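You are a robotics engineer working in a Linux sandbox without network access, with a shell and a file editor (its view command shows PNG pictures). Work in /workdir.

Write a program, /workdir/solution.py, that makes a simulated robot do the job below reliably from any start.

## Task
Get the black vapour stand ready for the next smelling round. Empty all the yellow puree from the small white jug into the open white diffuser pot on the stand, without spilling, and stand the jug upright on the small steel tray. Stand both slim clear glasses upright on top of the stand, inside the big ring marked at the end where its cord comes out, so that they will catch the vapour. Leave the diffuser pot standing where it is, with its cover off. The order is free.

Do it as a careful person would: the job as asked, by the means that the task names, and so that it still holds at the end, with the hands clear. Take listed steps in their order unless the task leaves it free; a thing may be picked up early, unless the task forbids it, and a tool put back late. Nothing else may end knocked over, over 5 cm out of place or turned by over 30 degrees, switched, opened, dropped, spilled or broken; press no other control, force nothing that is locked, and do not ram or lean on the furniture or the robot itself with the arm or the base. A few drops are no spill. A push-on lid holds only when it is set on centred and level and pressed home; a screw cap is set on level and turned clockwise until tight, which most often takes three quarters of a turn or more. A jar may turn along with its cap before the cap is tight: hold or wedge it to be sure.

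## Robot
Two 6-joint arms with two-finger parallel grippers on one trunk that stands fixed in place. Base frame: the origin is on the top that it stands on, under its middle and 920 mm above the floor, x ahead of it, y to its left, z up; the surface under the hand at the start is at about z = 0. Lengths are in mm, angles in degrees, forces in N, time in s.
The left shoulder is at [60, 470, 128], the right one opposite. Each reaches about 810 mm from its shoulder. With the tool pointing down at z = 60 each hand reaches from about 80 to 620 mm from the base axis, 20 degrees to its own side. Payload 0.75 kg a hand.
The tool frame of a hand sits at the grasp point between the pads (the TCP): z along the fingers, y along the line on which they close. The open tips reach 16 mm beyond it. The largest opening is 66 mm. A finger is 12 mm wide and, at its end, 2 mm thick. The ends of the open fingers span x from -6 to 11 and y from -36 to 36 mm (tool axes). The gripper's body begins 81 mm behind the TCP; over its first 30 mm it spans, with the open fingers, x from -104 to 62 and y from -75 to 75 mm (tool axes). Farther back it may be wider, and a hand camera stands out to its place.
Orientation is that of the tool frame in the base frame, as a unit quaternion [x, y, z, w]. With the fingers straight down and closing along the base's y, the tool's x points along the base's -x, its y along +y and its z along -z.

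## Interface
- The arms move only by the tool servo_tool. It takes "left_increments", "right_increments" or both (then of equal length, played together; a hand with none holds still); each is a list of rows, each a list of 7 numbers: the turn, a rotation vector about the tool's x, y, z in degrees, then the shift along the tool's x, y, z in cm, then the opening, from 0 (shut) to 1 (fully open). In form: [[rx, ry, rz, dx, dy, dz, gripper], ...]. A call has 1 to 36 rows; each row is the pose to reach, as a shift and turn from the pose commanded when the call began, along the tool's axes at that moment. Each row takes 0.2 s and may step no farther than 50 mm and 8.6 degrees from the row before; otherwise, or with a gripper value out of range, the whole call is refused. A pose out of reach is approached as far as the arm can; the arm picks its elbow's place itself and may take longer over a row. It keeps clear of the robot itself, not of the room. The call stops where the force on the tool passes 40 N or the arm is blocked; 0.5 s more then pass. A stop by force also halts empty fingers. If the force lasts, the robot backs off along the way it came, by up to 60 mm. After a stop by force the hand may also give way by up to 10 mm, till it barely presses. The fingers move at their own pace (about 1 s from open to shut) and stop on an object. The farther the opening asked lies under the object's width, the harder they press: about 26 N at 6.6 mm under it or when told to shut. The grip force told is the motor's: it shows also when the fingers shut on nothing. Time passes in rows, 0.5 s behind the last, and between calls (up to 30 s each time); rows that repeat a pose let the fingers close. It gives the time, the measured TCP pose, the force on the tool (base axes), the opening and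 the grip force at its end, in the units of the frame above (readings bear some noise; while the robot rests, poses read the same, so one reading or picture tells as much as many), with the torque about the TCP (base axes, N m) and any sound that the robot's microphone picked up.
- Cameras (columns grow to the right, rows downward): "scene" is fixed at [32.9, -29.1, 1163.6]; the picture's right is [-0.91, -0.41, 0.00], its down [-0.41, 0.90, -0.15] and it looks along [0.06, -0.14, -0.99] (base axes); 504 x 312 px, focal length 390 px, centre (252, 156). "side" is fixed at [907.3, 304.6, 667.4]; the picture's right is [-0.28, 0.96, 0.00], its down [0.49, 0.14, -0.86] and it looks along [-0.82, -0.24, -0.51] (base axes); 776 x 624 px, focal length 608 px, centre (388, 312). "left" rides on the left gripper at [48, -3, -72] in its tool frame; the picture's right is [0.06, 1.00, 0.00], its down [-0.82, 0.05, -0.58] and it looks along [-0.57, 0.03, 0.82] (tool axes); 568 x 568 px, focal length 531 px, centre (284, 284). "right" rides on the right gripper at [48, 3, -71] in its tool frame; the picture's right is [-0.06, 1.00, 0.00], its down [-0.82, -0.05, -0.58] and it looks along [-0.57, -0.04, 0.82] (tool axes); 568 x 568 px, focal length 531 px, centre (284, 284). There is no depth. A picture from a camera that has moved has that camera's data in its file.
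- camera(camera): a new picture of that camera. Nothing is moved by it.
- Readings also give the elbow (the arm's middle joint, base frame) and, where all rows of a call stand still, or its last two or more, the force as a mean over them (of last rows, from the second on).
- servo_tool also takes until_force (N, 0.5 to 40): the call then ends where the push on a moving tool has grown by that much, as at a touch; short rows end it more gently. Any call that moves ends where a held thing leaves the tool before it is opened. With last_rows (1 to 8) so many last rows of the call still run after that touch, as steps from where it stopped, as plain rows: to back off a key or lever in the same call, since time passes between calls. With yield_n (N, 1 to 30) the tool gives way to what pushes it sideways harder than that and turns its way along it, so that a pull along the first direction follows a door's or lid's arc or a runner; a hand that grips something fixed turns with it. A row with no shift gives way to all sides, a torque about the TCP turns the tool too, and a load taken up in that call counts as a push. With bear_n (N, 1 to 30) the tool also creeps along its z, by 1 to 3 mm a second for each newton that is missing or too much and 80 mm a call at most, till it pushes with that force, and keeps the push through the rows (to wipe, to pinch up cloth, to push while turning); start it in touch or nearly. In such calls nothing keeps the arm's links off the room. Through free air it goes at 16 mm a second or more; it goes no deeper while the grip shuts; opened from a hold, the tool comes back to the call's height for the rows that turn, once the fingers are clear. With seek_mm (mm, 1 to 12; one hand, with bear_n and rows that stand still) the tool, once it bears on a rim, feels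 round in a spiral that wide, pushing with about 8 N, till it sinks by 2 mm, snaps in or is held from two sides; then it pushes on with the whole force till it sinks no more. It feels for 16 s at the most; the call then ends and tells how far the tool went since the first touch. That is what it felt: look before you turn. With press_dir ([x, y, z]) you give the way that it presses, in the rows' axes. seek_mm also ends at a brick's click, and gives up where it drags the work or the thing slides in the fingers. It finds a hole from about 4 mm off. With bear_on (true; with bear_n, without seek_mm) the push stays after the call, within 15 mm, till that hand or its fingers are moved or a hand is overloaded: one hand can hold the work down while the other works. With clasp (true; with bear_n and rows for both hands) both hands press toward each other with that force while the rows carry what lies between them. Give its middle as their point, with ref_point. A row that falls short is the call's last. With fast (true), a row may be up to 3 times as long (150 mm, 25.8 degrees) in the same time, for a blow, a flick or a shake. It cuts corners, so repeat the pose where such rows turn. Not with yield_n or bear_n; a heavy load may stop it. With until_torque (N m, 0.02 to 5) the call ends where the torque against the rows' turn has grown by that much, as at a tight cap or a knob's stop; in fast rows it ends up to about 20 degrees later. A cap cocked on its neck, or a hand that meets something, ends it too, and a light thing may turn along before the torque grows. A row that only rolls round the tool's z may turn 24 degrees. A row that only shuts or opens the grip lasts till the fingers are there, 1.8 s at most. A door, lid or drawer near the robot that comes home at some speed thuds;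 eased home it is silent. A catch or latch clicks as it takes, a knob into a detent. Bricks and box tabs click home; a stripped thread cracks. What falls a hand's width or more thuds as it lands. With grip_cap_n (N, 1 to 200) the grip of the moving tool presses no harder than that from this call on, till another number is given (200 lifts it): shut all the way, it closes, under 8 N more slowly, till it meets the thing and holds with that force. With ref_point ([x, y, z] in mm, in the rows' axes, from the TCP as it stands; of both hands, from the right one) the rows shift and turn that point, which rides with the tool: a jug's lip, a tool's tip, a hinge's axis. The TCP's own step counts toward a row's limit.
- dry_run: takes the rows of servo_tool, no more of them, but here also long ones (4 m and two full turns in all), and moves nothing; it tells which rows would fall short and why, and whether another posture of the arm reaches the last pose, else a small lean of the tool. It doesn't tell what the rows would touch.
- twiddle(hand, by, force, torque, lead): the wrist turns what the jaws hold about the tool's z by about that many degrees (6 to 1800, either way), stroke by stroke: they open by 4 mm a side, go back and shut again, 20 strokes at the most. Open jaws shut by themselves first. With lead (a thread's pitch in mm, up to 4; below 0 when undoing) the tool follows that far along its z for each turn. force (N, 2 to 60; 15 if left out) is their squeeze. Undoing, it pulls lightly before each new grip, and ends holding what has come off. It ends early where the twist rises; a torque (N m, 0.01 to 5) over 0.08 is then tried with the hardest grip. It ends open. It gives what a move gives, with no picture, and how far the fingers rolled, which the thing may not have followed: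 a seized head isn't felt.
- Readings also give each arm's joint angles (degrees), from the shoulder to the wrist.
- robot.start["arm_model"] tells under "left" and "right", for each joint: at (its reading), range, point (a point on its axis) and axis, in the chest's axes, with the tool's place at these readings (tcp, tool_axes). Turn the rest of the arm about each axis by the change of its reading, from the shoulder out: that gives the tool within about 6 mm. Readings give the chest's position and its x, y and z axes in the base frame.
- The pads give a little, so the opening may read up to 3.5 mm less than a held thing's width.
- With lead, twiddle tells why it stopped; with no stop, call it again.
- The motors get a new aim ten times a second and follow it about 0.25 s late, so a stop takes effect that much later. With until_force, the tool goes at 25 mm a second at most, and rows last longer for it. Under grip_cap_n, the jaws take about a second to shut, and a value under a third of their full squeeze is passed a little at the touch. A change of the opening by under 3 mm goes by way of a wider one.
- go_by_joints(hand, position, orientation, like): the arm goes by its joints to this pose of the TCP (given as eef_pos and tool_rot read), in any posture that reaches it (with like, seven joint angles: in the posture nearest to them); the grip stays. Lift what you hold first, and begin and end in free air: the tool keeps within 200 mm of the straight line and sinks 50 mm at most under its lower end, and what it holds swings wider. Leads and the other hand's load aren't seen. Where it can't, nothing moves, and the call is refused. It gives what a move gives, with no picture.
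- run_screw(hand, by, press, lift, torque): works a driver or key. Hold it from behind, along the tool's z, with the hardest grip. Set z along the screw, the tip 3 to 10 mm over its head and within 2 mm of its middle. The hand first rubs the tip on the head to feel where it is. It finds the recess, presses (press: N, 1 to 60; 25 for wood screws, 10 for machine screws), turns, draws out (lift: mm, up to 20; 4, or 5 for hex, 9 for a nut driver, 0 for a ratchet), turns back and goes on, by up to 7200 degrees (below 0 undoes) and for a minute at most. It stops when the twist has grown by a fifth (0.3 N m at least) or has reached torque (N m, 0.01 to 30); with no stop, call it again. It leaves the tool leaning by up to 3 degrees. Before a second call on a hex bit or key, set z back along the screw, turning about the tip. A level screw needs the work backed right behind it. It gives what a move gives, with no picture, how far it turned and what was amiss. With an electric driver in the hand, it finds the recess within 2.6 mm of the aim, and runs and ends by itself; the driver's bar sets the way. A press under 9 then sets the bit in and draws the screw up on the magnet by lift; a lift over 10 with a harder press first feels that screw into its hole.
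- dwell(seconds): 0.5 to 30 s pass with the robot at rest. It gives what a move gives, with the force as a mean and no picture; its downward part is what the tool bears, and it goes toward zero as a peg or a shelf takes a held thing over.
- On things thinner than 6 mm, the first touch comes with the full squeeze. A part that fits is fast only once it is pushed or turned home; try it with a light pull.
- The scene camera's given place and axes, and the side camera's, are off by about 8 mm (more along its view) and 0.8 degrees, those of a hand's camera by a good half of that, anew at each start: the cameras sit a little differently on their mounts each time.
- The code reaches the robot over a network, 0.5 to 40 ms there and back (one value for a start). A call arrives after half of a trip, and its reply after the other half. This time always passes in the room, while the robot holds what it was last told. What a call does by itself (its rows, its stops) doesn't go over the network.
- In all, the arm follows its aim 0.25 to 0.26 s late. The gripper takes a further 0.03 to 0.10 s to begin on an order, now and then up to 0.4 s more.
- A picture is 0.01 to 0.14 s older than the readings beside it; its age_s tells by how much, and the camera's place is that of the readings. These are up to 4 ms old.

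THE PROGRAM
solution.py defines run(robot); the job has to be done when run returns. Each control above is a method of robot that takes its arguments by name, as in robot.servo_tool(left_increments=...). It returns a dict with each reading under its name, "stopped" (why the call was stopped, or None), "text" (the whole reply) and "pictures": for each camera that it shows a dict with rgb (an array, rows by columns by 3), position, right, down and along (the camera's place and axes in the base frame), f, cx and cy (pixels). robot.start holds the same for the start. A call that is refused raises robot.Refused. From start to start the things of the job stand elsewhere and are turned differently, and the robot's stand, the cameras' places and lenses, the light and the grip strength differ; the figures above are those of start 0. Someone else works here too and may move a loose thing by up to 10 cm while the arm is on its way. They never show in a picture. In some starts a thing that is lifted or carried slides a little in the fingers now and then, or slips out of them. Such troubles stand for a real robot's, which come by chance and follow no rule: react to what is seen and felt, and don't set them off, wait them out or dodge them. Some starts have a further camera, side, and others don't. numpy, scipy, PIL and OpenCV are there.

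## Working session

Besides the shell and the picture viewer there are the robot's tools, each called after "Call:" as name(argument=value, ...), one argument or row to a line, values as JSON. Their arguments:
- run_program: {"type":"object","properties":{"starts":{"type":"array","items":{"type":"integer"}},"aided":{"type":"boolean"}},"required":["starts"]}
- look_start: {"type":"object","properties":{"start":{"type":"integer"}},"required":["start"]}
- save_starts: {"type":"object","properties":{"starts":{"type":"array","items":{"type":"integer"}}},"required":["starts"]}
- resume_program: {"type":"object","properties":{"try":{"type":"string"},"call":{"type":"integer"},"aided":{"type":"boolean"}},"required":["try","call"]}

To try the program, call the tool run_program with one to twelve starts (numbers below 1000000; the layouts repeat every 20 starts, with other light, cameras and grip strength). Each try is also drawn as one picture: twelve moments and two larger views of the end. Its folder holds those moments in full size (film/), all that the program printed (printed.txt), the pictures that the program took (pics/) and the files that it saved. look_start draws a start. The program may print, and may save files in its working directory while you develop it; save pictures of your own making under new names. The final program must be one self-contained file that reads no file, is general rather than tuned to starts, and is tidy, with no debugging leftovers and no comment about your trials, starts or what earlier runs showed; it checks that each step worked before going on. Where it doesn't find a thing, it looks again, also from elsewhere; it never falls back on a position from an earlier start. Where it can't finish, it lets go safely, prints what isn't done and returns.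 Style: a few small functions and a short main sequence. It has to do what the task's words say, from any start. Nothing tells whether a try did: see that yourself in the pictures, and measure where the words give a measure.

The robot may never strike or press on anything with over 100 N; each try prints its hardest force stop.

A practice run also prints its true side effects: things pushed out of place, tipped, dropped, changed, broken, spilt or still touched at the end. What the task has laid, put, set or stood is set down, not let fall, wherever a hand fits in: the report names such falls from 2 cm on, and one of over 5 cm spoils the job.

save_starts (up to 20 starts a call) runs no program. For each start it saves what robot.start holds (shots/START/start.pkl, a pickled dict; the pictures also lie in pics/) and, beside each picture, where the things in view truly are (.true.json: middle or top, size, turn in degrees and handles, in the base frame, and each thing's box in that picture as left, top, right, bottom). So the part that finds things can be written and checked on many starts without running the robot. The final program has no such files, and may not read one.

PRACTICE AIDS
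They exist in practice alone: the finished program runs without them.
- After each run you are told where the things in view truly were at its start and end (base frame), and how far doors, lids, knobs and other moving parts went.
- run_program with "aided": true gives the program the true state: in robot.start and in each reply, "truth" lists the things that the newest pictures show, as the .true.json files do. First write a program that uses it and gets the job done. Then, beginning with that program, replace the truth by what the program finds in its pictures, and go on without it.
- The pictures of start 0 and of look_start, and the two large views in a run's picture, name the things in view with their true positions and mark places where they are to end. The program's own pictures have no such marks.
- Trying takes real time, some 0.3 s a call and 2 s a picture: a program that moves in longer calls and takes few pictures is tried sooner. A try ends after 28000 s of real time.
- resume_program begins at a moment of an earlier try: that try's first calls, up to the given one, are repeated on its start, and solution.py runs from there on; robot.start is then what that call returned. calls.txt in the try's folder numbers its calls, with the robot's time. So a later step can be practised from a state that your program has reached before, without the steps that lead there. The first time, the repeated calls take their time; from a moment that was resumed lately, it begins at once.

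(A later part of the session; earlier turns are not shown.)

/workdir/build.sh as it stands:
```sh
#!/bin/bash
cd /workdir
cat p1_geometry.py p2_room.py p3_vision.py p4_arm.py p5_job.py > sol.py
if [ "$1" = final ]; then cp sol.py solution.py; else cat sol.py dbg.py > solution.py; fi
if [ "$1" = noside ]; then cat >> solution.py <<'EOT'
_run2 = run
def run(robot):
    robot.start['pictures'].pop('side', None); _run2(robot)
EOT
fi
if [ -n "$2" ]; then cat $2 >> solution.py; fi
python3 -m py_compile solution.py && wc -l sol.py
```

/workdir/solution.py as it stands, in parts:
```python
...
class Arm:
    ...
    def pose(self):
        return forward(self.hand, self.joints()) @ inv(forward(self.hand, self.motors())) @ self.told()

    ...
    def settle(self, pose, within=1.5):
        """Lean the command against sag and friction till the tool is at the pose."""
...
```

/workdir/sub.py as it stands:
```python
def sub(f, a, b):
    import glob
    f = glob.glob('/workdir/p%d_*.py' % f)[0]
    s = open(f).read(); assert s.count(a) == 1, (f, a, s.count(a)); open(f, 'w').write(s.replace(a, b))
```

```bash
cd /workdir && cat lg.sh brief.sh; grep -n "does not get" runs/047_start216/printed.txt; n=$(grep -n "does not get" runs/047_start216/printed.txt | head -1 | cut -d: -f1); sed -n "$((n-45)),$((n+3))p" runs/047_start216/printed.txt | cut -c1-260
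```

```text
#!/bin/bash
# lg.sh RUN START [from-pattern] [to-pattern]
f=/workdir/runs/$(printf %03d $1)_start$2/printed.txt
sed -E 's/ +/ /g' $f | awk -v a="${3:-.}" -v b="${4:-NEVERMATCH}" '$0~a{p=1} p&&$0~b{exit} p' | grep -v -E "${X:-slide|settle|travel|> seek|> sight|> glance|jaws}|^\.$|====" | cut -c1-${W:-150} | head -${N:-120}
#!/bin/bash
# brief.sh RUN : troubles and events of all starts of a run
for d in /workdir/runs/$(printf %03d $1)_start*; do echo "== $(basename $d)"; sed -E 's/ +/ /g' $d/printed.txt | grep -E "^(empty|stand|find|get|All|Not|Trace)|STOPPED|TEXT|> turn_jug|Error" | cut -c1-170 | uniq -c | head -${N:-14}; done
101:  150  207 #121   ! pour the right hand does not get to its place
102:empty the jug and stand it on the tray: the right hand does not get to its place
  120  167 #88    go_along travel right 2 [  35.3  -22.8  143.4   80.4   60.7 -113.8] at [ 177.3 -175.1  193.7]
  120  167 #88    > glance  jug
  120  169 #90     search [scene@22 side@23] jug arr1481 -> [[0.47 (94.6 -124.8 0.0 y-166 t0.0)] [0.16 (49.2 -162.6 0.0 y-112 t0.0)] [0.14 (105.1 -128.2 0.0 y-157 t0.0)]]
  123  171 #91    jaws w 33.0 f 0.0
  125  172 #92    slide to [ 178.1 -175.6   94.2] err [-0.3 -2.1 -1.1] F [1.7, 3.1, 6.9] w 33.0
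  125  172 #92    settle err [-1.7 -0.7  1.4 -0.1 -0.4  0.4] bias [0. 0. 0. 0. 0. 0.]
  125  172 #92    > sight right jug (92.7 -123.3 0.0 y-167 t0.0) (-71.0 -3.5 64.2 y90 t112.0)
  125  173 #93     refine [right@24] handle (92.7 -123.3 0.0 y-167 t0.0) [12 0 9] (0.0 0.0 0.0 y0 t0.0) -> [0.60 (95.6 -122.6 0.9 y-167 t0.0)]
  126  174 #94    slide to [ 171.3 -134.4   78.2] err [-3.8 -3.6 -1.8] F [-5.5, -8.6, 6.3] w 33.0
  127  174 #95    slide to [ 171.3 -134.4   78.2] err [-0.9 -0.9 -0.7] F [-7.2, -7.5, 4.9] w 33.0
  127  174 #95    settle err [-0.9 -1.1  0.4  0.1 -0.2 -0.1] bias [ 2.7  2.5  1.3  0.4 -0.4  0.1]
  127  174 #95    > sight right jug (95.6 -122.6 0.9 y-167 t0.0) (-71.0 -3.5 64.2 y90 t112.0)
  127  175 #96     refine [right@25] handle (95.6 -122.6 0.9 y-167 t0.0) [12 0 9] (0.0 0.0 0.0 y0 t0.0) -> [0.45 (96.2 -122.5 0.3 y-167 t0.0)]
  129  177 #97    slide to [ 164.4 -102.6   64.5] err [ 0.3 -1.6 -1.3] F [-5.4, -9.4, 4.9] w 33.0
  130  177 #98    slide to [ 164.4 -102.6   64.5] err [ 1.1 -0.4 -2.4] F [-5.6, -6.9, 5.8] w 33.0
  131  178 #99    slide to [ 164.4 -102.6   64.5] err [-0.6  0.6 -2.3] F [-2.6, -7.2, 1.3] w 33.0
  131  178 #100    slide to [ 164.4 -102.6   64.5] err [-0.1  0.9 -1.4] F [-2.1, -3.1, 1.8] w 33.0
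  131  178 #100    settle err [-1.   0.1 -1.3  0.  -0.1  0.2] bias [ 2.1  3.5  5.5  1.2 -0.6  0.1]
  133  179 #101    jaws w 9.8 f 33.0
  133  179 #101   > lift right
  134  181 #102    slide to [ 164.  -100.8   95. ] err [ -1.3  -1.6 -12.1] F [-0.1, -2.8, -16.8] w 8.7
  137  183 #103    slide to [ 164.  -100.8  228. ] err [  2.5   4.  -13. ] F [1.5, 0.3, -12.0] w 8.7
  137  184 #104     TRUTH milk jug (117.0, -113.0, 199.0) 11.0 5
  137  184 #104     INHAND [ 3.  -0.2 -4.7 16.4 51.9  2.9] told [-3.9 -8.2 -8.6] w 8.7
  137  187 #106     TRUTH milk jug (116.0, -113.0, 199.0) 11.0 5
  137  187 #106     INHAND [ 2.1 -0.2 -5.  16.3 52.8  3.2] told [-4.8 -8.2 -9. ] w 8.7
  137  189 #106  feel grip [-69.9  -5.6  65.3] thing (104.8 -122.2 146.2 y-167 t6.2)
  137  189 #106  > pour  right
  142  194 #109   go_along travel right 2 [ 51.3  36.   49.9  20.4  32.6 -18.4] at [466.1  98.4 248.9]
  142  195 #110      TRUTH milk jug (415.0, 121.0, 239.0) -31.0 12
  142  195 #110      INHAND [-0.   1.8 -4.1 13.7 55.   3. ] told [ 1.2 -9.7 -5.8] w 8.4
  142  196 #111      TRUTH milk jug (416.0, 121.0, 239.0) -31.0 12
  142  196 #111      INHAND [-0.9  1.8 -4.6 13.4 54.1  3.4] told [ 0.3 -9.7 -6.3] w 8.4
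  142  196 #112      TRUTH milk jug (416.0, 121.0, 240.0) -31.0 11
  142  196 #112      INHAND [-1.2  0.9 -4.2 12.5 54.2  2.9] told [  0.  -10.6  -5.9] w 8.4
  142  198 #112   feel grip [-70.8  -6.7  64.2] thing (395.8 119.8 187.4 y149 t10.6)
  142  198 #112   > glance  pot
  142  200 #113       TRUTH milk jug (417.0, 122.0, 240.0) -31.0 11
  142  200 #113       INHAND [-2.1  1.  -4.7 11.9 53.8  4.1] told [ -0.8 -10.5  -6.4] w 8.4
  142  201 #114    search [scene@32 side@33] pot arr2121 -> [[0.66 (328.7 179.7 75.0 y0 t0.0)] [0.23 (330.3 167.0 75.0 y0 t0.0)] [0.23 (315.4 180.1 75.0 y0 t0.0)]]
  146  203 #116   slide to [469.6  99.2 267.6] err [-0.5  1.7 -7.6] F [-16.3, -21.4, -9.5] w 8.4
  147  204 #117   slide to [469.6  99.2 267.6] err [ 2.   1.6 -7.1] F [10.2, 9.6, 4.0] w 8.4
  148  204 #118   slide to [469.6  99.2 267.6] err [ 2.6  1.4 -7.9] F [7.1, 8.2, 0.5] w 8.4
  148  205 #119   slide to [469.6  99.2 267.6] err [  1.    2.  -10.2] F [10.5, 13.1, 0.8] w 8.4
  149  206 #120   slide to [469.6  99.2 267.6] err [  1.6   1.3 -11.2] F [4.3, 3.7, -7.2] w 8.4
  150  207 #121   ! pour the right hand does not get to its place
empty the jug and stand it on the tray: the right hand does not get to its place
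  150  207 #121  > put right arr517 arr517
  155  213 #124   go_along travel right 2 [  55.1   -7.7  125.7   82.    64.  -110.1] at [118.7 -78.4 213.7]
```

```bash
cd /workdir && cat dbg.py | head -120
```

```text
# ================= development tracing (not part of the final program)
import time as _time, pickle as _pickle, functools as _ft, traceback as _tb, os as _os
np.set_printoptions(precision=1, suppress=True, linewidth=220)
_S = {'cell': None, 'views': [], 'depth': 0, 't0': _time.time(), 'truth': {}, 'n': 0}
def _say(*a): print('%5.0f %4.0f #%d' % (_S['cell'].reading['time'] if _S['cell'] else 0, _time.time() - _S['t0'], _S['n']), ' ' * _S['depth'], *a)
def _p(T): return '(%.1f %.1f %.1f y%.0f t%.1f)' % (*T[:3, 3], np.degrees(np.arctan2(T[1, 0], T[0, 0])), np.degrees(np.arccos(min(1, T[2, 2]))))
def _f(a):
    if isinstance(a, np.ndarray): return _p(a) if a.shape == (4, 4) else str(a) if a.size <= 12 else 'arr%d' % len(a)
    if isinstance(a, Arm): return a.hand
    if isinstance(a, View): return '%s@%d' % (a.camera, a.number)
    if isinstance(a, (list, tuple)): return '[' + ' '.join(_f(x) for x in a[:3]) + ']'
    if isinstance(a, (float, np.floating)): return '%.2f' % a
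    if isinstance(a, dict): return ' '.join('%s=%s' % (k, _f(v)) for k, v in a.items())
    return '' if isinstance(a, Cell) else str(a)
def _trace(owner, name, enter=False, after=None, quiet_inside=False):
    get = (lambda: owner[name]) if isinstance(owner, dict) else (lambda: getattr(owner, name))
    try: f = get()
    except (KeyError, AttributeError): return
    @_ft.wraps(f)
    def g(*a, **k):
        if _S.get('quiet'): return f(*a, **k)
        if enter: _say('>', name, *map(_f, a))
        _S['depth'] += enter; _S['quiet'] = quiet_inside
        try: r = f(*a, **k)
        except Trouble as e:
            if enter: _say('!', name, e)
            raise
        finally: _S['depth'] -= enter; _S['quiet'] = False
        if after: _say(name, after(r, *a))
        elif not enter: _say(name, *map(_f, a), '->', _f(r))
        return r
    owner.__setitem__(name, g) if isinstance(owner, dict) else setattr(owner, name, g)
_G = globals()
for _n in 'take_bearings find seek glance grasp lift set_down let_go turn_jug take_jug pour serve_jug serve_glass put sight move_glass'.split(): _trace(_G, _n, True)
_trace(_G, 'search', quiet_inside=True); _trace(_G, 'refine'); _trace(_G, 'calibrate', quiet_inside=True, after=lambda r, *a: _f(r[0]) + ' ' + _f(r[1]))
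_trace(Arm, 'go_along', after=lambda r, a, q: 'travel %s %d %s at %s' % (a.hand, len(q), q[-1], a.pose()[:3, 3]))
_trace(Arm, 'settle', after=lambda r, a, p, *x: 'err %s bias %s' % (difference(a.pose(), p), a.bias))
_trace(Arm, 'jaws', after=lambda r, a, o: 'w %s f %s' % (a.read('grip_width'), a.read('grasp_force')))
_trace(Arm, 'slide', after=lambda r, a, p, *x: 'to %s err %s F %s w %s' % (p[:3, 3], a.pose()[:3, 3] - p[:3, 3], a.read('wrist_force'), a.read('grip_width')))
_trace(_G, 'is_full', after=lambda r, *a: str(r))
_trace(_G, 'feel', after=lambda r, a: 'grip %s thing %s' % (difference(np.eye(4), a.grip)[:3], _p(a.pose() @ inv(a.grip))))
def _truth(r):
    for t in r.get('truth') or []:
        if t['name'] in ('milk jug', 'aroma glass', 'mist diffuser', 'catch tray'):
            key = (t['name'], tuple(t.get('centre', t.get('top'))), t.get('yaw'), t.get('tilt'))
            if key not in _S['truth']:
                _S['truth'][key] = 1; _say('   TRUTH', *key)
                for a in _S['cell'].arms:
                    if a.held == 'jug' and t['name'] == 'milk jug': _say('   INHAND', apply(inv(a.pose()), np.array([t['handles'][0], t['centre']])).ravel(), 'told', apply(inv(a.told()), np.array(t['handles']))[0], 'w', a.read('grip_width'))
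_init, _call, _view = Cell.__init__, Cell.call, Cell.view
def _i(self, robot):
    _init(self, robot); _S['cell'] = self
    camera = robot.camera
    class R:
        def __getattr__(s, n): return getattr(robot, n)
        def camera(s, **k): r = camera(**k); _S['n'] += 1; _truth(r); return r
    self.robot = R()
def _c(self, control, **k):
    try: r = _call(self, control, **k); _S['n'] += 1
    except Trouble as e: _say('TEXT', e, k.get('like'), [a.motors() for a in self.arms]); raise
    if r: _say('STOPPED', r, '|', self.reading['left_wrist_force'], self.reading['right_wrist_force'])
    for l in self.reading['text'].split('\n'):
        if any(w in l.lower() for w in ('sound', 'hear', 'thud', 'short')): _say('TEXT', l[:200])
    return r
def _v(self, camera, motors=None):
    v = _view(self, camera, motors); v.number = len(_S['views'])
    _S['views'].append(dict(camera=camera, motors=motors, told=v.told, pose=v.pose, f=v.f, centre=v.centre, jpg=cv2.imencode('.png', v.rgb[..., ::-1])[1], things=dict(self.things),
                            held=[(a.held, a.grip, a.pose()) for a in self.arms if a.held]))
    return v
Cell.__init__, Cell.call, Cell.view = _i, _c, _v
_run = run
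def run(robot):
    try: _run(robot)
    except Exception: print(_tb.format_exc()[-900:])
    _say('END', _f(_S['cell'].things)); print('=' * 2600)
    _pickle.dump(dict(views=_S['views'], errors=_S['cell'].errors, things=_S['cell'].things), open('log.pkl', 'wb'))
```

```bash
cd /workdir && python3 - <<'E'
from sub import sub
sub(4, '''    def settle(self, pose, within=1.5):
        """Lean the command against sag and friction till the tool is at the pose."""
        for _ in range(5):''', '''    def settle(self, pose, within, rounds=5):
        """Lean the command against sag and friction till the tool is at the pose."""
        for _ in range(rounds):''')
sub(5, "arm.settle(jugs[end - 1] @ grip, 5)", "arm.settle(jugs[end - 1] @ grip, 5, 8)")
E
grep -n "settle(" p*.py; ./build.sh final && for i in 1_geometry 2_room 3_vision 4_arm 5_job; do cp p$i.py old/p${i}_v15.py; done; cp solution.py old/solution_v15_final.py; python3 -m pyflakes solution.py 2>&1 | head; tail -5 solution.py; ls old
```

```text
p4_arm.py:165:    def settle(self, pose, within, rounds=5):
p5_job.py:253:        arm.settle(place @ grip @ shift(z=-back), 3)
p5_job.py:256:    arm.settle(place @ grip, 2)
p5_job.py:318:        arm.settle(way[0], 10)
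p5_job.py:494:            arm.settle(jugs[end - 1] @ grip, 5, 8)
1351 sol.py
python3.13: No module named pyflakes
        for _ in ('do', 'check'):
            undone = [goal[0] for goal in GOALS if not achieve(cell, *goal)]
    if not achieve(cell, 'get the hands clear', park):
        undone.append('get the hands clear')
    print('Not done: ' + '; '.join(undone) if undone else 'All done.')
cal.py
cal2.py
cal3.py
cal4.py
fing.py
geo.py
geo2.py
geo3.py
geo4.py
kin.py
p1_geometry_v12.py
p1_geometry_v13.py
p1_geometry_v15.py
p1_v11.py
p1_v14.py
p2_room_v12.py
p2_room_v13.py
p2_room_v15.py
p2_v11.py
p2_v14.py
p3_v10.py
p3_v11.py
p3_v14.py
p3_vision_v12.py
p3_vision_v13.py
p3_vision_v15.py
p4_arm_v12.py
p4_arm_v13.py
p4_arm_v15.py
p4_v10.py
p4_v11.py
p4_v14.py
p5_job_v12.py
p5_job_v13.py
p5_job_v15.py
p5_v10.py
p5_v11.py
p5_v14.py
show.py
sol007.py
solution_v13_final.py
solution_v14_final.py
solution_v15_final.py
```

Call:
run_program(
  starts=[220,221,222,223],
)

```text
start 220: the program ran to its end; ended at 364 s after 300 calls; force stops 0; side effects: none; picture: runs/048_start220/film.png
truly, at the start (base frame, mm): milk jug middle [18.0, -255.0, 50.0], turned 13.0 degrees; mist diffuser middle [252.0, -87.0, 114.0], turned -12.0 degrees; catch tray top [252.0, -296.0, 4.0], turned 154.0 degrees; aroma glass middle [76.0, -63.0, 49.0], turned -143.0 degrees; second vapour ring top [296.0, -77.0, 75.0], turned -90.0 degrees; aroma glass middle [66.0, 105.0, 49.0], turned -176.0 degrees; pencil middle [280.0, 525.0, 4.0], turned -2.0 degrees; judge 3 score sheet middle [321.0, 675.0, 3.0]; judge 3 clipboard middle [330.0, 675.0, 7.0], turned -89.0 degrees; diffuser cover middle [480.0, 230.0, 52.0], turned -90.0 degrees; grinder catch tray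 middle [252.0, -296.0, 7.0], turned 154.0 degrees; black tasting cup middle [585.0, 406.0, 50.0], turned -90.0 degrees; judge 3 clipboard clip middle [450.0, 677.0, 8.0], turned to 1.2 degrees (shut 0.0, open 34.0); water test tube middle [589.0, 603.0, 54.0], turned -88.0 degrees; water test tube middle [589.0, 631.0, 54.0], turned -88.0 degrees; lime syrup test tube middle [613.0, 604.0, 54.0], turned -88.0 degrees
truly, at the end (base frame, mm): milk jug middle [267.0, -292.0, 54.0], turned 29.0 degrees; mist diffuser middle [252.0, -87.0, 114.0], turned -12.0 degrees; aroma glass middle [341.0, -84.0, 124.0], turned -149.0 degrees; second vapour ring top [296.0, -77.0, 75.0], turned -90.0 degrees; aroma glass middle [315.0, -25.0, 124.0], turned 168.0 degrees; pencil middle [280.0, 525.0, 4.0], turned -2.0 degrees; black photo camera middle [275.0, -668.0, 56.0], turned -165.0 degrees; grinder catch tray middle [252.0, -296.0, 7.0], turned 154.0 degrees; judge 3 score sheet middle [321.0, 675.0, 3.0]; judge 3 clipboard middle [330.0, 675.0, 7.0], turned -89.0 degrees; diffuser cover middle [480.0, 230.0, 52.0], turned -90.0 degrees; black tasting cup middle [585.0, 406.0, 50.0], turned -90.0 degrees; judge 3 clipboard clip middle [450.0, 677.0, 8.0], turned to 1.2 degrees (shut 0.0, open 34.0); black tasting cup middle [610.0, -450.0, 50.0], turned -90.0 degrees; water test tube middle [589.0, 603.0, 54.0], turned -88.0 degrees; black vapour stand cord middle [456.0, -586.0, -48.0]
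truly, parts that move: judge 3 clipboard clip turns from 0 (shut) to 34 (open) degrees: 1.2 at the start, 1.2 to 1.2 on the way, 1.2 at the end; first mist switch turns from 0 (shut) to 50 (open) degrees: -0 at the start, -0 to -0 on the way, -0 at the end; second mist switch turns from 0 (shut) to 50 (open) degrees: -0 at the start, -0 to -0 on the way, -0 at the end
All done.

start 221: the program ran to its end; ended at 321 s after 267 calls; force stops 0; side effects: none; picture: runs/048_start221/film.png
truly, at the start (base frame, mm): milk jug middle [-6.0, -165.0, 50.0], turned -90.0 degrees; mist diffuser middle [259.0, -14.0, 114.0], turned -148.0 degrees; catch tray top [209.0, -333.0, 4.0], turned 2.0 degrees; aroma glass middle [73.0, 90.0, 49.0], turned -7.0 degrees; second vapour ring top [296.0, 23.0, 75.0], turned -90.0 degrees; aroma glass middle [59.0, 186.0, 49.0], turned -73.0 degrees; diffuser cover middle [480.0, 330.0, 52.0], turned -90.0 degrees; pencil middle [280.0, 625.0, 4.0], turned -2.0 degrees; black tasting cup middle [585.0, 506.0, 50.0], turned -90.0 degrees; grinder catch tray middle [209.0, -333.0, 7.0], turned 2.0 degrees; pear juice test tube middle [592.0, 387.0, 54.0], turned -92.0 degrees; water test tube middle [591.0, 359.0, 54.0], turned -92.0 degrees; water test tube middle [590.0, 332.0, 54.0], turned -92.0 degrees; cherry juice test tube middle [615.0, 386.0, 54.0], turned -92.0 degrees; lime syrup test tube middle [614.0, 358.0, 54.0], turned -92.0 degrees; lime syrup test tube middle [613.0, 331.0, 54.0], turned -92.0 degrees
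truly, at the end (base frame, mm): milk jug middle [214.0, -319.0, 54.0], turned 70.0 degrees; mist diffuser middle [259.0, -14.0, 114.0], turned -148.0 degrees; catch tray top [209.0, -333.0, 4.0], turned 2.0 degrees; aroma glass middle [277.0, 70.0, 124.0], turned 2.0 degrees; second vapour ring top [296.0, 23.0, 75.0], turned -90.0 degrees; aroma glass middle [337.0, 72.0, 124.0], turned 18.0 degrees; black photo camera middle [275.0, -568.0, 56.0], turned -165.0 degrees; diffuser cover middle [480.0, 330.0, 52.0], turned -90.0 degrees; pencil middle [280.0, 625.0, 4.0], turned -2.0 degrees; grinder catch tray middle [209.0, -333.0, 7.0], turned 2.0 degrees; black tasting cup middle [585.0, 506.0, 50.0], turned -90.0 degrees; black vapour stand cord middle [456.0, -486.0, -48.0]; pear juice test tube middle [607.0, -496.0, 54.0], turned -91.0 degrees; water test tube middle [607.0, -524.0, 54.0], turned -91.0 degrees; water test tube middle [590.0, 332.0, 54.0], turned -92.0 degrees; water test tube middle [606.0, -551.0, 54.0], turned -91.0 degrees
truly, parts that move: second mist switch turns from 0 (shut) to 50 (open) degrees: -0 at the start, -0 to -0 on the way, -0 at the end; first mist switch turns from 0 (shut) to 50 (open) degrees: -0 at the start, -0 to -0 on the way, -0 at the end
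All done.

start 222: the program ran to its end; ended at 323 s after 276 calls; force stops 0; side effects: none; picture: runs/048_start222/film.png
truly, at the start (base frame, mm): milk jug middle [49.0, -176.0, 50.0], turned -89.0 degrees; mist diffuser middle [305.0, 78.0, 114.0], turned 165.0 degrees; catch tray top [253.0, -124.0, 4.0], turned -170.0 degrees; aroma glass middle [73.0, 82.0, 49.0], turned 17.0 degrees; second vapour ring top [296.0, 123.0, 75.0], turned -90.0 degrees; aroma glass middle [8.0, 261.0, 49.0], turned -163.0 degrees; black photo camera middle [275.0, -468.0, 56.0], turned -165.0 degrees; diffuser cover middle [480.0, 430.0, 52.0], turned -90.0 degrees; black vapour stand middle [296.0, 230.0, 43.0], turned -90.0 degrees; water test tube middle [591.0, 459.0, 54.0], turned -92.0 degrees; water test tube middle [590.0, 432.0, 54.0], turned -92.0 degrees; pear juice test tube middle [592.0, 487.0, 54.0], turned -92.0 degrees; water test tube middle [606.0, -451.0, 54.0], turned -91.0 degrees; water test tube middle [607.0, -424.0, 54.0], turned -91.0 degrees; pencil middle [280.0, 725.0, 4.0], turned -2.0 degrees; black vapour stand cord middle [456.0, -386.0, -48.0]
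truly, at the end (base frame, mm): milk jug middle [240.0, -112.0, 54.0], turned 128.0 degrees; mist diffuser middle [305.0, 78.0, 114.0], turned 165.0 degrees; aroma glass middle [255.0, 145.0, 124.0], turned 47.0 degrees; second vapour ring top [296.0, 123.0, 75.0], turned -90.0 degrees; aroma glass middle [331.0, 166.0, 124.0], turned -38.0 degrees; black photo camera middle [275.0, -468.0, 56.0], turned -165.0 degrees; diffuser cover middle [480.0, 430.0, 52.0], turned -90.0 degrees; black vapour stand middle [296.0, 230.0, 43.0], turned -90.0 degrees; water test tube middle [591.0, 459.0, 54.0], turned -92.0 degrees; water test tube middle [590.0, 432.0, 54.0], turned -92.0 degrees; pear juice test tube middle [592.0, 487.0, 54.0], turned -92.0 degrees; water test tube middle [606.0, -451.0, 54.0], turned -91.0 degrees; lime syrup test tube middle [614.0, 458.0, 54.0], turned -92.0 degrees; cherry juice test tube middle [615.0, 486.0, 54.0], turned -92.0 degrees; lime syrup test tube middle [613.0, 431.0, 54.0], turned -92.0 degrees; water test tube middle [607.0, -424.0, 54.0], turned -91.0 degrees
truly, parts that move: second mist switch turns from 0 (shut) to 50 (open) degrees: -0 at the start, -0 to -0 on the way, -0 at the end
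All done.

start 223: the program ran to its end; ended at 364 s after 304 calls; force stops 0; side effects: none; picture: runs/048_start223/film.png
truly, at the start (base frame, mm): milk jug middle [-5.0, -188.0, 50.0], turned -160.0 degrees; mist diffuser middle [249.0, 18.0, 114.0], turned 26.0 degrees; catch tray top [254.0, -196.0, 4.0], turned 68.0 degrees; aroma glass middle [94.0, 73.0, 49.0], turned 34.0 degrees; second vapour ring top [296.0, 73.0, 75.0], turned -90.0 degrees; aroma glass middle [75.0, 257.0, 49.0], turned 137.0 degrees; black photo camera middle [275.0, -518.0, 56.0], turned -165.0 degrees; diffuser cover middle [480.0, 380.0, 52.0], turned -90.0 degrees; pencil middle [280.0, 675.0, 4.0], turned -2.0 degrees; pear juice test tube middle [592.0, 437.0, 54.0], turned -92.0 degrees; water test tube middle [591.0, 409.0, 54.0], turned -92.0 degrees; water test tube middle [590.0, 382.0, 54.0], turned -92.0 degrees; black vapour stand cord middle [456.0, -436.0, -48.0]; black vapour stand middle [296.0, 180.0, 43.0], turned -90.0 degrees; water test tube middle [607.0, -474.0, 54.0], turned -91.0 degrees; water test tube middle [606.0, -501.0, 54.0], turned -91.0 degrees
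truly, at the end (base frame, mm): milk jug middle [252.0, -185.0, 54.0], turned 107.0 degrees; mist diffuser middle [249.0, 18.0, 114.0], turned 26.0 degrees; catch tray top [254.0, -196.0, 4.0], turned 68.0 degrees; aroma glass middle [343.0, 82.0, 124.0], turned 42.0 degrees; second vapour ring top [296.0, 73.0, 75.0], turned -90.0 degrees; aroma glass middle [265.0, 112.0, 124.0], turned 126.0 degrees; black photo camera middle [275.0, -518.0, 56.0], turned -165.0 degrees; diffuser cover middle [480.0, 380.0, 52.0], turned -90.0 degrees; pencil middle [280.0, 675.0, 4.0], turned -2.0 degrees; pear juice test tube middle [592.0, 437.0, 54.0], turned -92.0 degrees; water test tube middle [591.0, 409.0, 54.0], turned -92.0 degrees; water test tube middle [590.0, 382.0, 54.0], turned -92.0 degrees; black vapour stand middle [296.0, 180.0, 43.0], turned -90.0 degrees; black vapour stand cord middle [456.0, -436.0, -48.0]; black tasting cup middle [585.0, 556.0, 50.0], turned -90.0 degrees; cherry juice test tube middle [615.0, 436.0, 54.0], turned -92.0 degrees
truly, parts that move: second mist switch turns from 0 (shut) to 50 (open) degrees: -0 at the start, -0 to -0 on the way, -0 at the end; first mist switch turns from 0 (shut) to 50 (open) degrees: -0 at the start, -0 to -0 on the way, -0 at the end
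All done.
```

```bash
cd /workdir && cat endv.py; python3 endv.py 48; ls runs/048_start220 runs/048_start220/film
```

```text
import sys,glob,cv2,numpy as np,os
rows=[]
for d in sorted(glob.glob('/workdir/runs/%03d_*'%int(sys.argv[1]))):
    fs=sorted([f for f in glob.glob(d+'/pics/*.png') if 'left' in f or 'right' in f],key=lambda f:int(os.path.basename(f).split('_')[0]))[-3:]
    ims=[cv2.resize((255*(cv2.imread(f)/255.)**.7).astype(np.uint8),(330,330),interpolation=cv2.INTER_AREA) for f in fs]
    cv2.putText(ims[0],d.split('_')[-1],(4,18),0,.6,(0,255,255),2); rows.append(np.vstack(ims))
cv2.imwrite('/workdir/v/end.png',np.hstack(rows))
runs/048_start220:
calls.txt
film
film.png
pics
printed.txt
solution.py

runs/048_start220/film:
00_0s.png
01_16s.png
02_45s.png
03_69s.png
04_107s.png
05_127s.png
06_158s.png
07_188s.png
08_208s.png
09_244s.png
10_311s.png
11_364s.png
```

View /workdir/runs/048_start220/film.png

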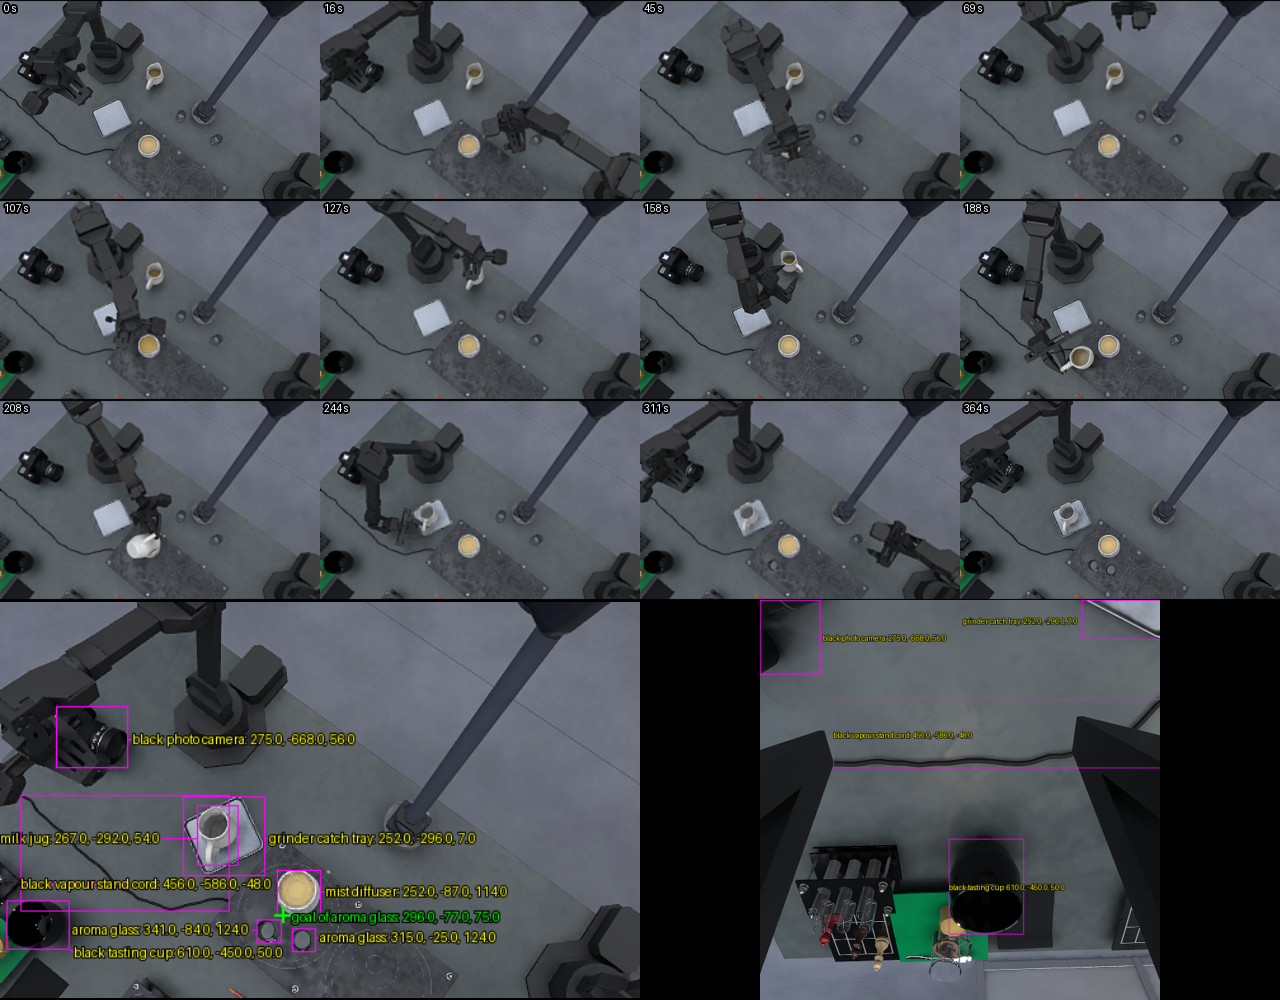

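View /workdir/v/end.png

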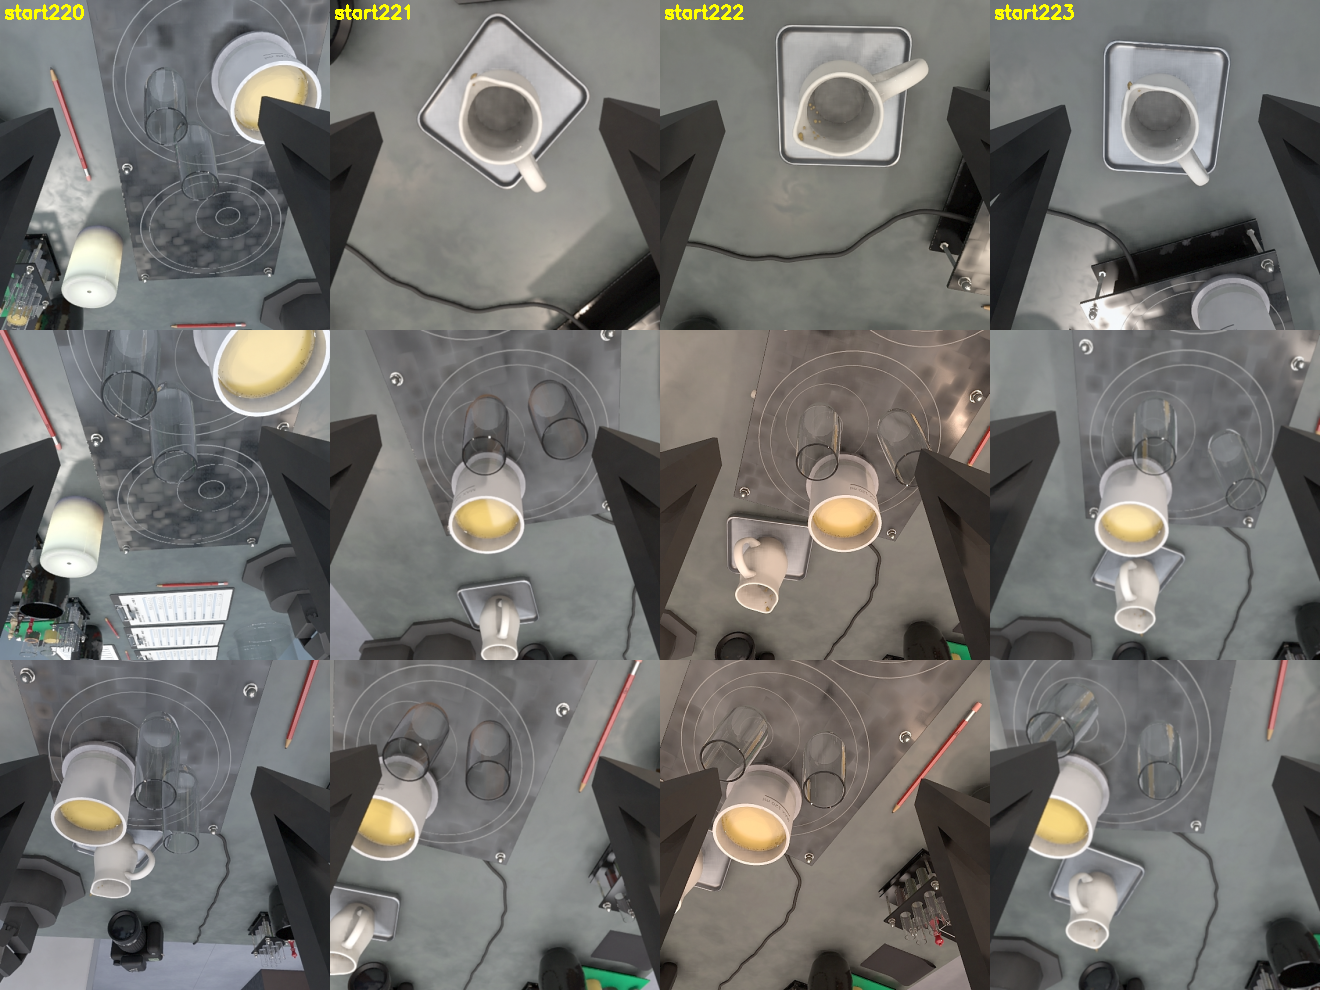

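Call:
run_program(
  starts=[224,225,226,227],
)

```text
start 224: the program ran to its end; ended at 326 s after 270 calls; force stops 0; side effects: none; picture: runs/049_start224/film.png
truly, at the start (base frame, mm): milk jug middle [56.0, -119.0, 50.0], turned 161.0 degrees; mist diffuser middle [356.0, 13.0, 114.0], turned -64.0 degrees; catch tray top [256.0, -149.0, 4.0], turned 68.0 degrees; aroma glass middle [88.0, 17.0, 49.0], turned 2.0 degrees; second vapour ring top [296.0, 73.0, 75.0], turned -90.0 degrees; aroma glass middle [89.0, 96.0, 49.0], turned -54.0 degrees; black photo camera middle [275.0, -518.0, 56.0], turned -165.0 degrees; diffuser cover middle [480.0, 380.0, 52.0], turned -90.0 degrees; pencil middle [280.0, 675.0, 4.0], turned -2.0 degrees; pear juice test tube middle [592.0, 437.0, 54.0], turned -92.0 degrees; water test tube middle [591.0, 409.0, 54.0], turned -92.0 degrees; water test tube middle [590.0, 382.0, 54.0], turned -92.0 degrees; black vapour stand cord middle [456.0, -436.0, -48.0]; black vapour stand middle [296.0, 180.0, 43.0], turned -90.0 degrees; water test tube middle [607.0, -474.0, 54.0], turned -91.0 degrees; black tasting cup middle [585.0, 556.0, 50.0], turned -90.0 degrees
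truly, at the end (base frame, mm): milk jug middle [248.0, -138.0, 54.0], turned 123.0 degrees; mist diffuser middle [356.0, 13.0, 114.0], turned -64.0 degrees; catch tray top [256.0, -149.0, 4.0], turned 68.0 degrees; aroma glass middle [312.0, 117.0, 124.0], turned 11.0 degrees; second vapour ring top [296.0, 73.0, 75.0], turned -90.0 degrees; aroma glass middle [247.0, 80.0, 124.0], turned -43.0 degrees; black photo camera middle [275.0, -518.0, 56.0], turned -165.0 degrees; diffuser cover middle [480.0, 380.0, 52.0], turned -90.0 degrees; pencil middle [280.0, 675.0, 4.0], turned -2.0 degrees; pear juice test tube middle [592.0, 437.0, 54.0], turned -92.0 degrees; black vapour stand cord middle [456.0, -436.0, -48.0]; water test tube middle [591.0, 409.0, 54.0], turned -92.0 degrees; water test tube middle [607.0, -474.0, 54.0], turned -91.0 degrees; water test tube middle [606.0, -501.0, 54.0], turned -91.0 degrees; pear juice test tube middle [607.0, -446.0, 54.0], turned -91.0 degrees; black vapour stand middle [296.0, 180.0, 43.0], turned -90.0 degrees
truly, parts that move: second mist switch turns from 0 (shut) to 50 (open) degrees: -0 at the start, -0 to -0 on the way, -0 at the end
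All done.

start 225: the program ran to its end; ended at 332 s after 282 calls; force stops 0; side effects: none; picture: runs/049_start225/film.png
truly, at the start (base frame, mm): milk jug middle [95.0, -235.0, 50.0], turned 134.0 degrees; mist diffuser middle [302.0, 153.0, 114.0], turned 146.0 degrees; catch tray top [261.0, -219.0, 4.0], turned 177.0 degrees; aroma glass middle [103.0, 28.0, 49.0], turned -72.0 degrees; second vapour ring top [296.0, 73.0, 75.0], turned -90.0 degrees; aroma glass middle [31.0, 112.0, 49.0], turned 115.0 degrees; black photo camera middle [275.0, -518.0, 56.0], turned -165.0 degrees; diffuser cover middle [480.0, 380.0, 52.0], turned -90.0 degrees; pencil middle [280.0, 675.0, 4.0], turned -2.0 degrees; pear juice test tube middle [592.0, 437.0, 54.0], turned -92.0 degrees; water test tube middle [591.0, 409.0, 54.0], turned -92.0 degrees; black vapour stand middle [296.0, 180.0, 43.0], turned -90.0 degrees; water test tube middle [590.0, 382.0, 54.0], turned -92.0 degrees; black vapour stand cord middle [456.0, -436.0, -48.0]; water test tube middle [607.0, -474.0, 54.0], turned -91.0 degrees; grinder catch tray middle [261.0, -219.0, 7.0], turned 177.0 degrees
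truly, at the end (base frame, mm): milk jug middle [249.0, -210.0, 54.0], turned 131.0 degrees; mist diffuser middle [302.0, 153.0, 114.0], turned 146.0 degrees; catch tray top [261.0, -219.0, 4.0], turned 177.0 degrees; aroma glass middle [341.0, 83.0, 124.0], turned -81.0 degrees; second vapour ring top [296.0, 73.0, 75.0], turned -90.0 degrees; aroma glass middle [247.0, 66.0, 124.0], turned 119.0 degrees; black photo camera middle [275.0, -518.0, 56.0], turned -165.0 degrees; diffuser cover middle [480.0, 380.0, 52.0], turned -90.0 degrees; pencil middle [280.0, 675.0, 4.0], turned -2.0 degrees; pear juice test tube middle [592.0, 437.0, 54.0], turned -92.0 degrees; water test tube middle [591.0, 409.0, 54.0], turned -92.0 degrees; water test tube middle [590.0, 382.0, 54.0], turned -92.0 degrees; black vapour stand cord middle [456.0, -436.0, -48.0]; black tasting cup middle [585.0, 556.0, 50.0], turned -90.0 degrees; water test tube middle [607.0, -474.0, 54.0], turned -91.0 degrees; water test tube middle [606.0, -501.0, 54.0], turned -91.0 degrees
truly, parts that move: second mist switch turns from 0 (shut) to 50 (open) degrees: -0 at the start, -0 to -0 on the way, -0 at the end; first mist switch turns from 0 (shut) to 50 (open) degrees: -0 at the start, -0 to -0 on the way, -0 at the end
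All done.

start 226: the program ran to its end; ended at 341 s after 277 calls; force stops 0; side effects: none; picture: runs/049_start226/film.png
truly, at the start (base frame, mm): milk jug middle [135.0, -265.0, 50.0], turned -97.0 degrees; mist diffuser middle [295.0, -41.0, 114.0], turned 112.0 degrees; catch tray top [260.0, -260.0, 4.0], turned -90.0 degrees; aroma glass middle [149.0, -74.0, 49.0], turned 101.0 degrees; second vapour ring top [296.0, -27.0, 75.0], turned -90.0 degrees; aroma glass middle [133.0, 128.0, 49.0], turned -111.0 degrees; pencil middle [280.0, 575.0, 4.0], turned -2.0 degrees; diffuser cover middle [480.0, 280.0, 52.0], turned -90.0 degrees; black tasting cup middle [585.0, 456.0, 50.0], turned -90.0 degrees; grinder catch tray middle [260.0, -260.0, 7.0], turned -90.0 degrees; judge 3 score sheet middle [321.0, 725.0, 3.0]; judge 3 clipboard middle [330.0, 725.0, 7.0], turned -89.0 degrees; pear juice test tube middle [592.0, 337.0, 54.0], turned -92.0 degrees; water test tube middle [591.0, 309.0, 54.0], turned -92.0 degrees; cherry juice test tube middle [615.0, 336.0, 54.0], turned -92.0 degrees; water test tube middle [590.0, 653.0, 54.0], turned -88.0 degrees
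truly, at the end (base frame, mm): milk jug middle [253.0, -249.0, 54.0], turned 101.0 degrees; mist diffuser middle [295.0, -41.0, 114.0], turned 112.0 degrees; aroma glass middle [316.0, 33.0, 124.0], turned 173.0 degrees; aroma glass middle [240.0, 7.0, 124.0], turned -105.0 degrees; black photo camera middle [275.0, -618.0, 56.0], turned -165.0 degrees; pencil middle [280.0, 575.0, 4.0], turned -2.0 degrees; diffuser cover middle [480.0, 280.0, 52.0], turned -90.0 degrees; grinder catch tray middle [260.0, -260.0, 7.0], turned -90.0 degrees; black tasting cup middle [585.0, 456.0, 50.0], turned -90.0 degrees; judge 3 score sheet middle [321.0, 725.0, 3.0]; judge 3 clipboard middle [330.0, 725.0, 7.0], turned -89.0 degrees; black vapour stand cord middle [456.0, -536.0, -48.0]; pear juice test tube middle [592.0, 337.0, 54.0], turned -92.0 degrees; pear juice test tube middle [607.0, -546.0, 54.0], turned -91.0 degrees; water test tube middle [591.0, 309.0, 54.0], turned -92.0 degrees; water test tube middle [607.0, -574.0, 54.0], turned -91.0 degrees
truly, parts that move: judge 3 clipboard clip turns from 0 (shut) to 34 (open) degrees: 1.2 at the start, 1.2 to 1.2 on the way, 1.2 at the end; second mist switch turns from 0 (shut) to 50 (open) degrees: -0 at the start, -0 to -0 on the way, -0 at the end; first mist switch turns from 0 (shut) to 50 (open) degrees: -0 at the start, -0 to -0 on the way, -0 at the end
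All done.

start 227: the program ran to its end; ended at 422 s after 356 calls; force stops 0; side effects: none; picture: runs/049_start227/film.png
truly, at the start (base frame, mm): milk jug middle [43.0, 239.0, 50.0], turned -99.0 degrees; mist diffuser middle [-150.0, 129.0, 114.0], turned 121.0 degrees; catch tray top [-157.0, 366.0, 4.0], turned 169.0 degrees; aroma glass middle [10.0, 135.0, 49.0], turned 140.0 degrees; second vapour ring top [-196.0, 77.0, 75.0], turned 90.0 degrees; aroma glass middle [98.0, 70.0, 49.0], turned -67.0 degrees
truly, at the end (base frame, mm): milk jug middle [-160.0, 355.0, 54.0], turned -107.0 degrees; mist diffuser middle [-150.0, 129.0, 114.0], turned 121.0 degrees; aroma glass middle [-185.0, 51.0, 124.0], turned 131.0 degrees; second vapour ring top [-196.0, 77.0, 75.0], turned 90.0 degrees; aroma glass middle [-235.0, 105.0, 124.0], turned -116.0 degrees
truly, parts that move: second mist switch turns from 0 (shut) to 50 (open) degrees: -0 at the start, -0 to -0 on the way, -0 at the end; first mist switch turns from 0 (shut) to 50 (open) degrees: -0 at the start, -0 to -0 on the way, -0 at the end
empty the jug and stand it on the tray: the jug cannot be brought to its place
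All done.
```

```bash
cd /workdir && python3 endv.py 49
```

```text
(no output)
```

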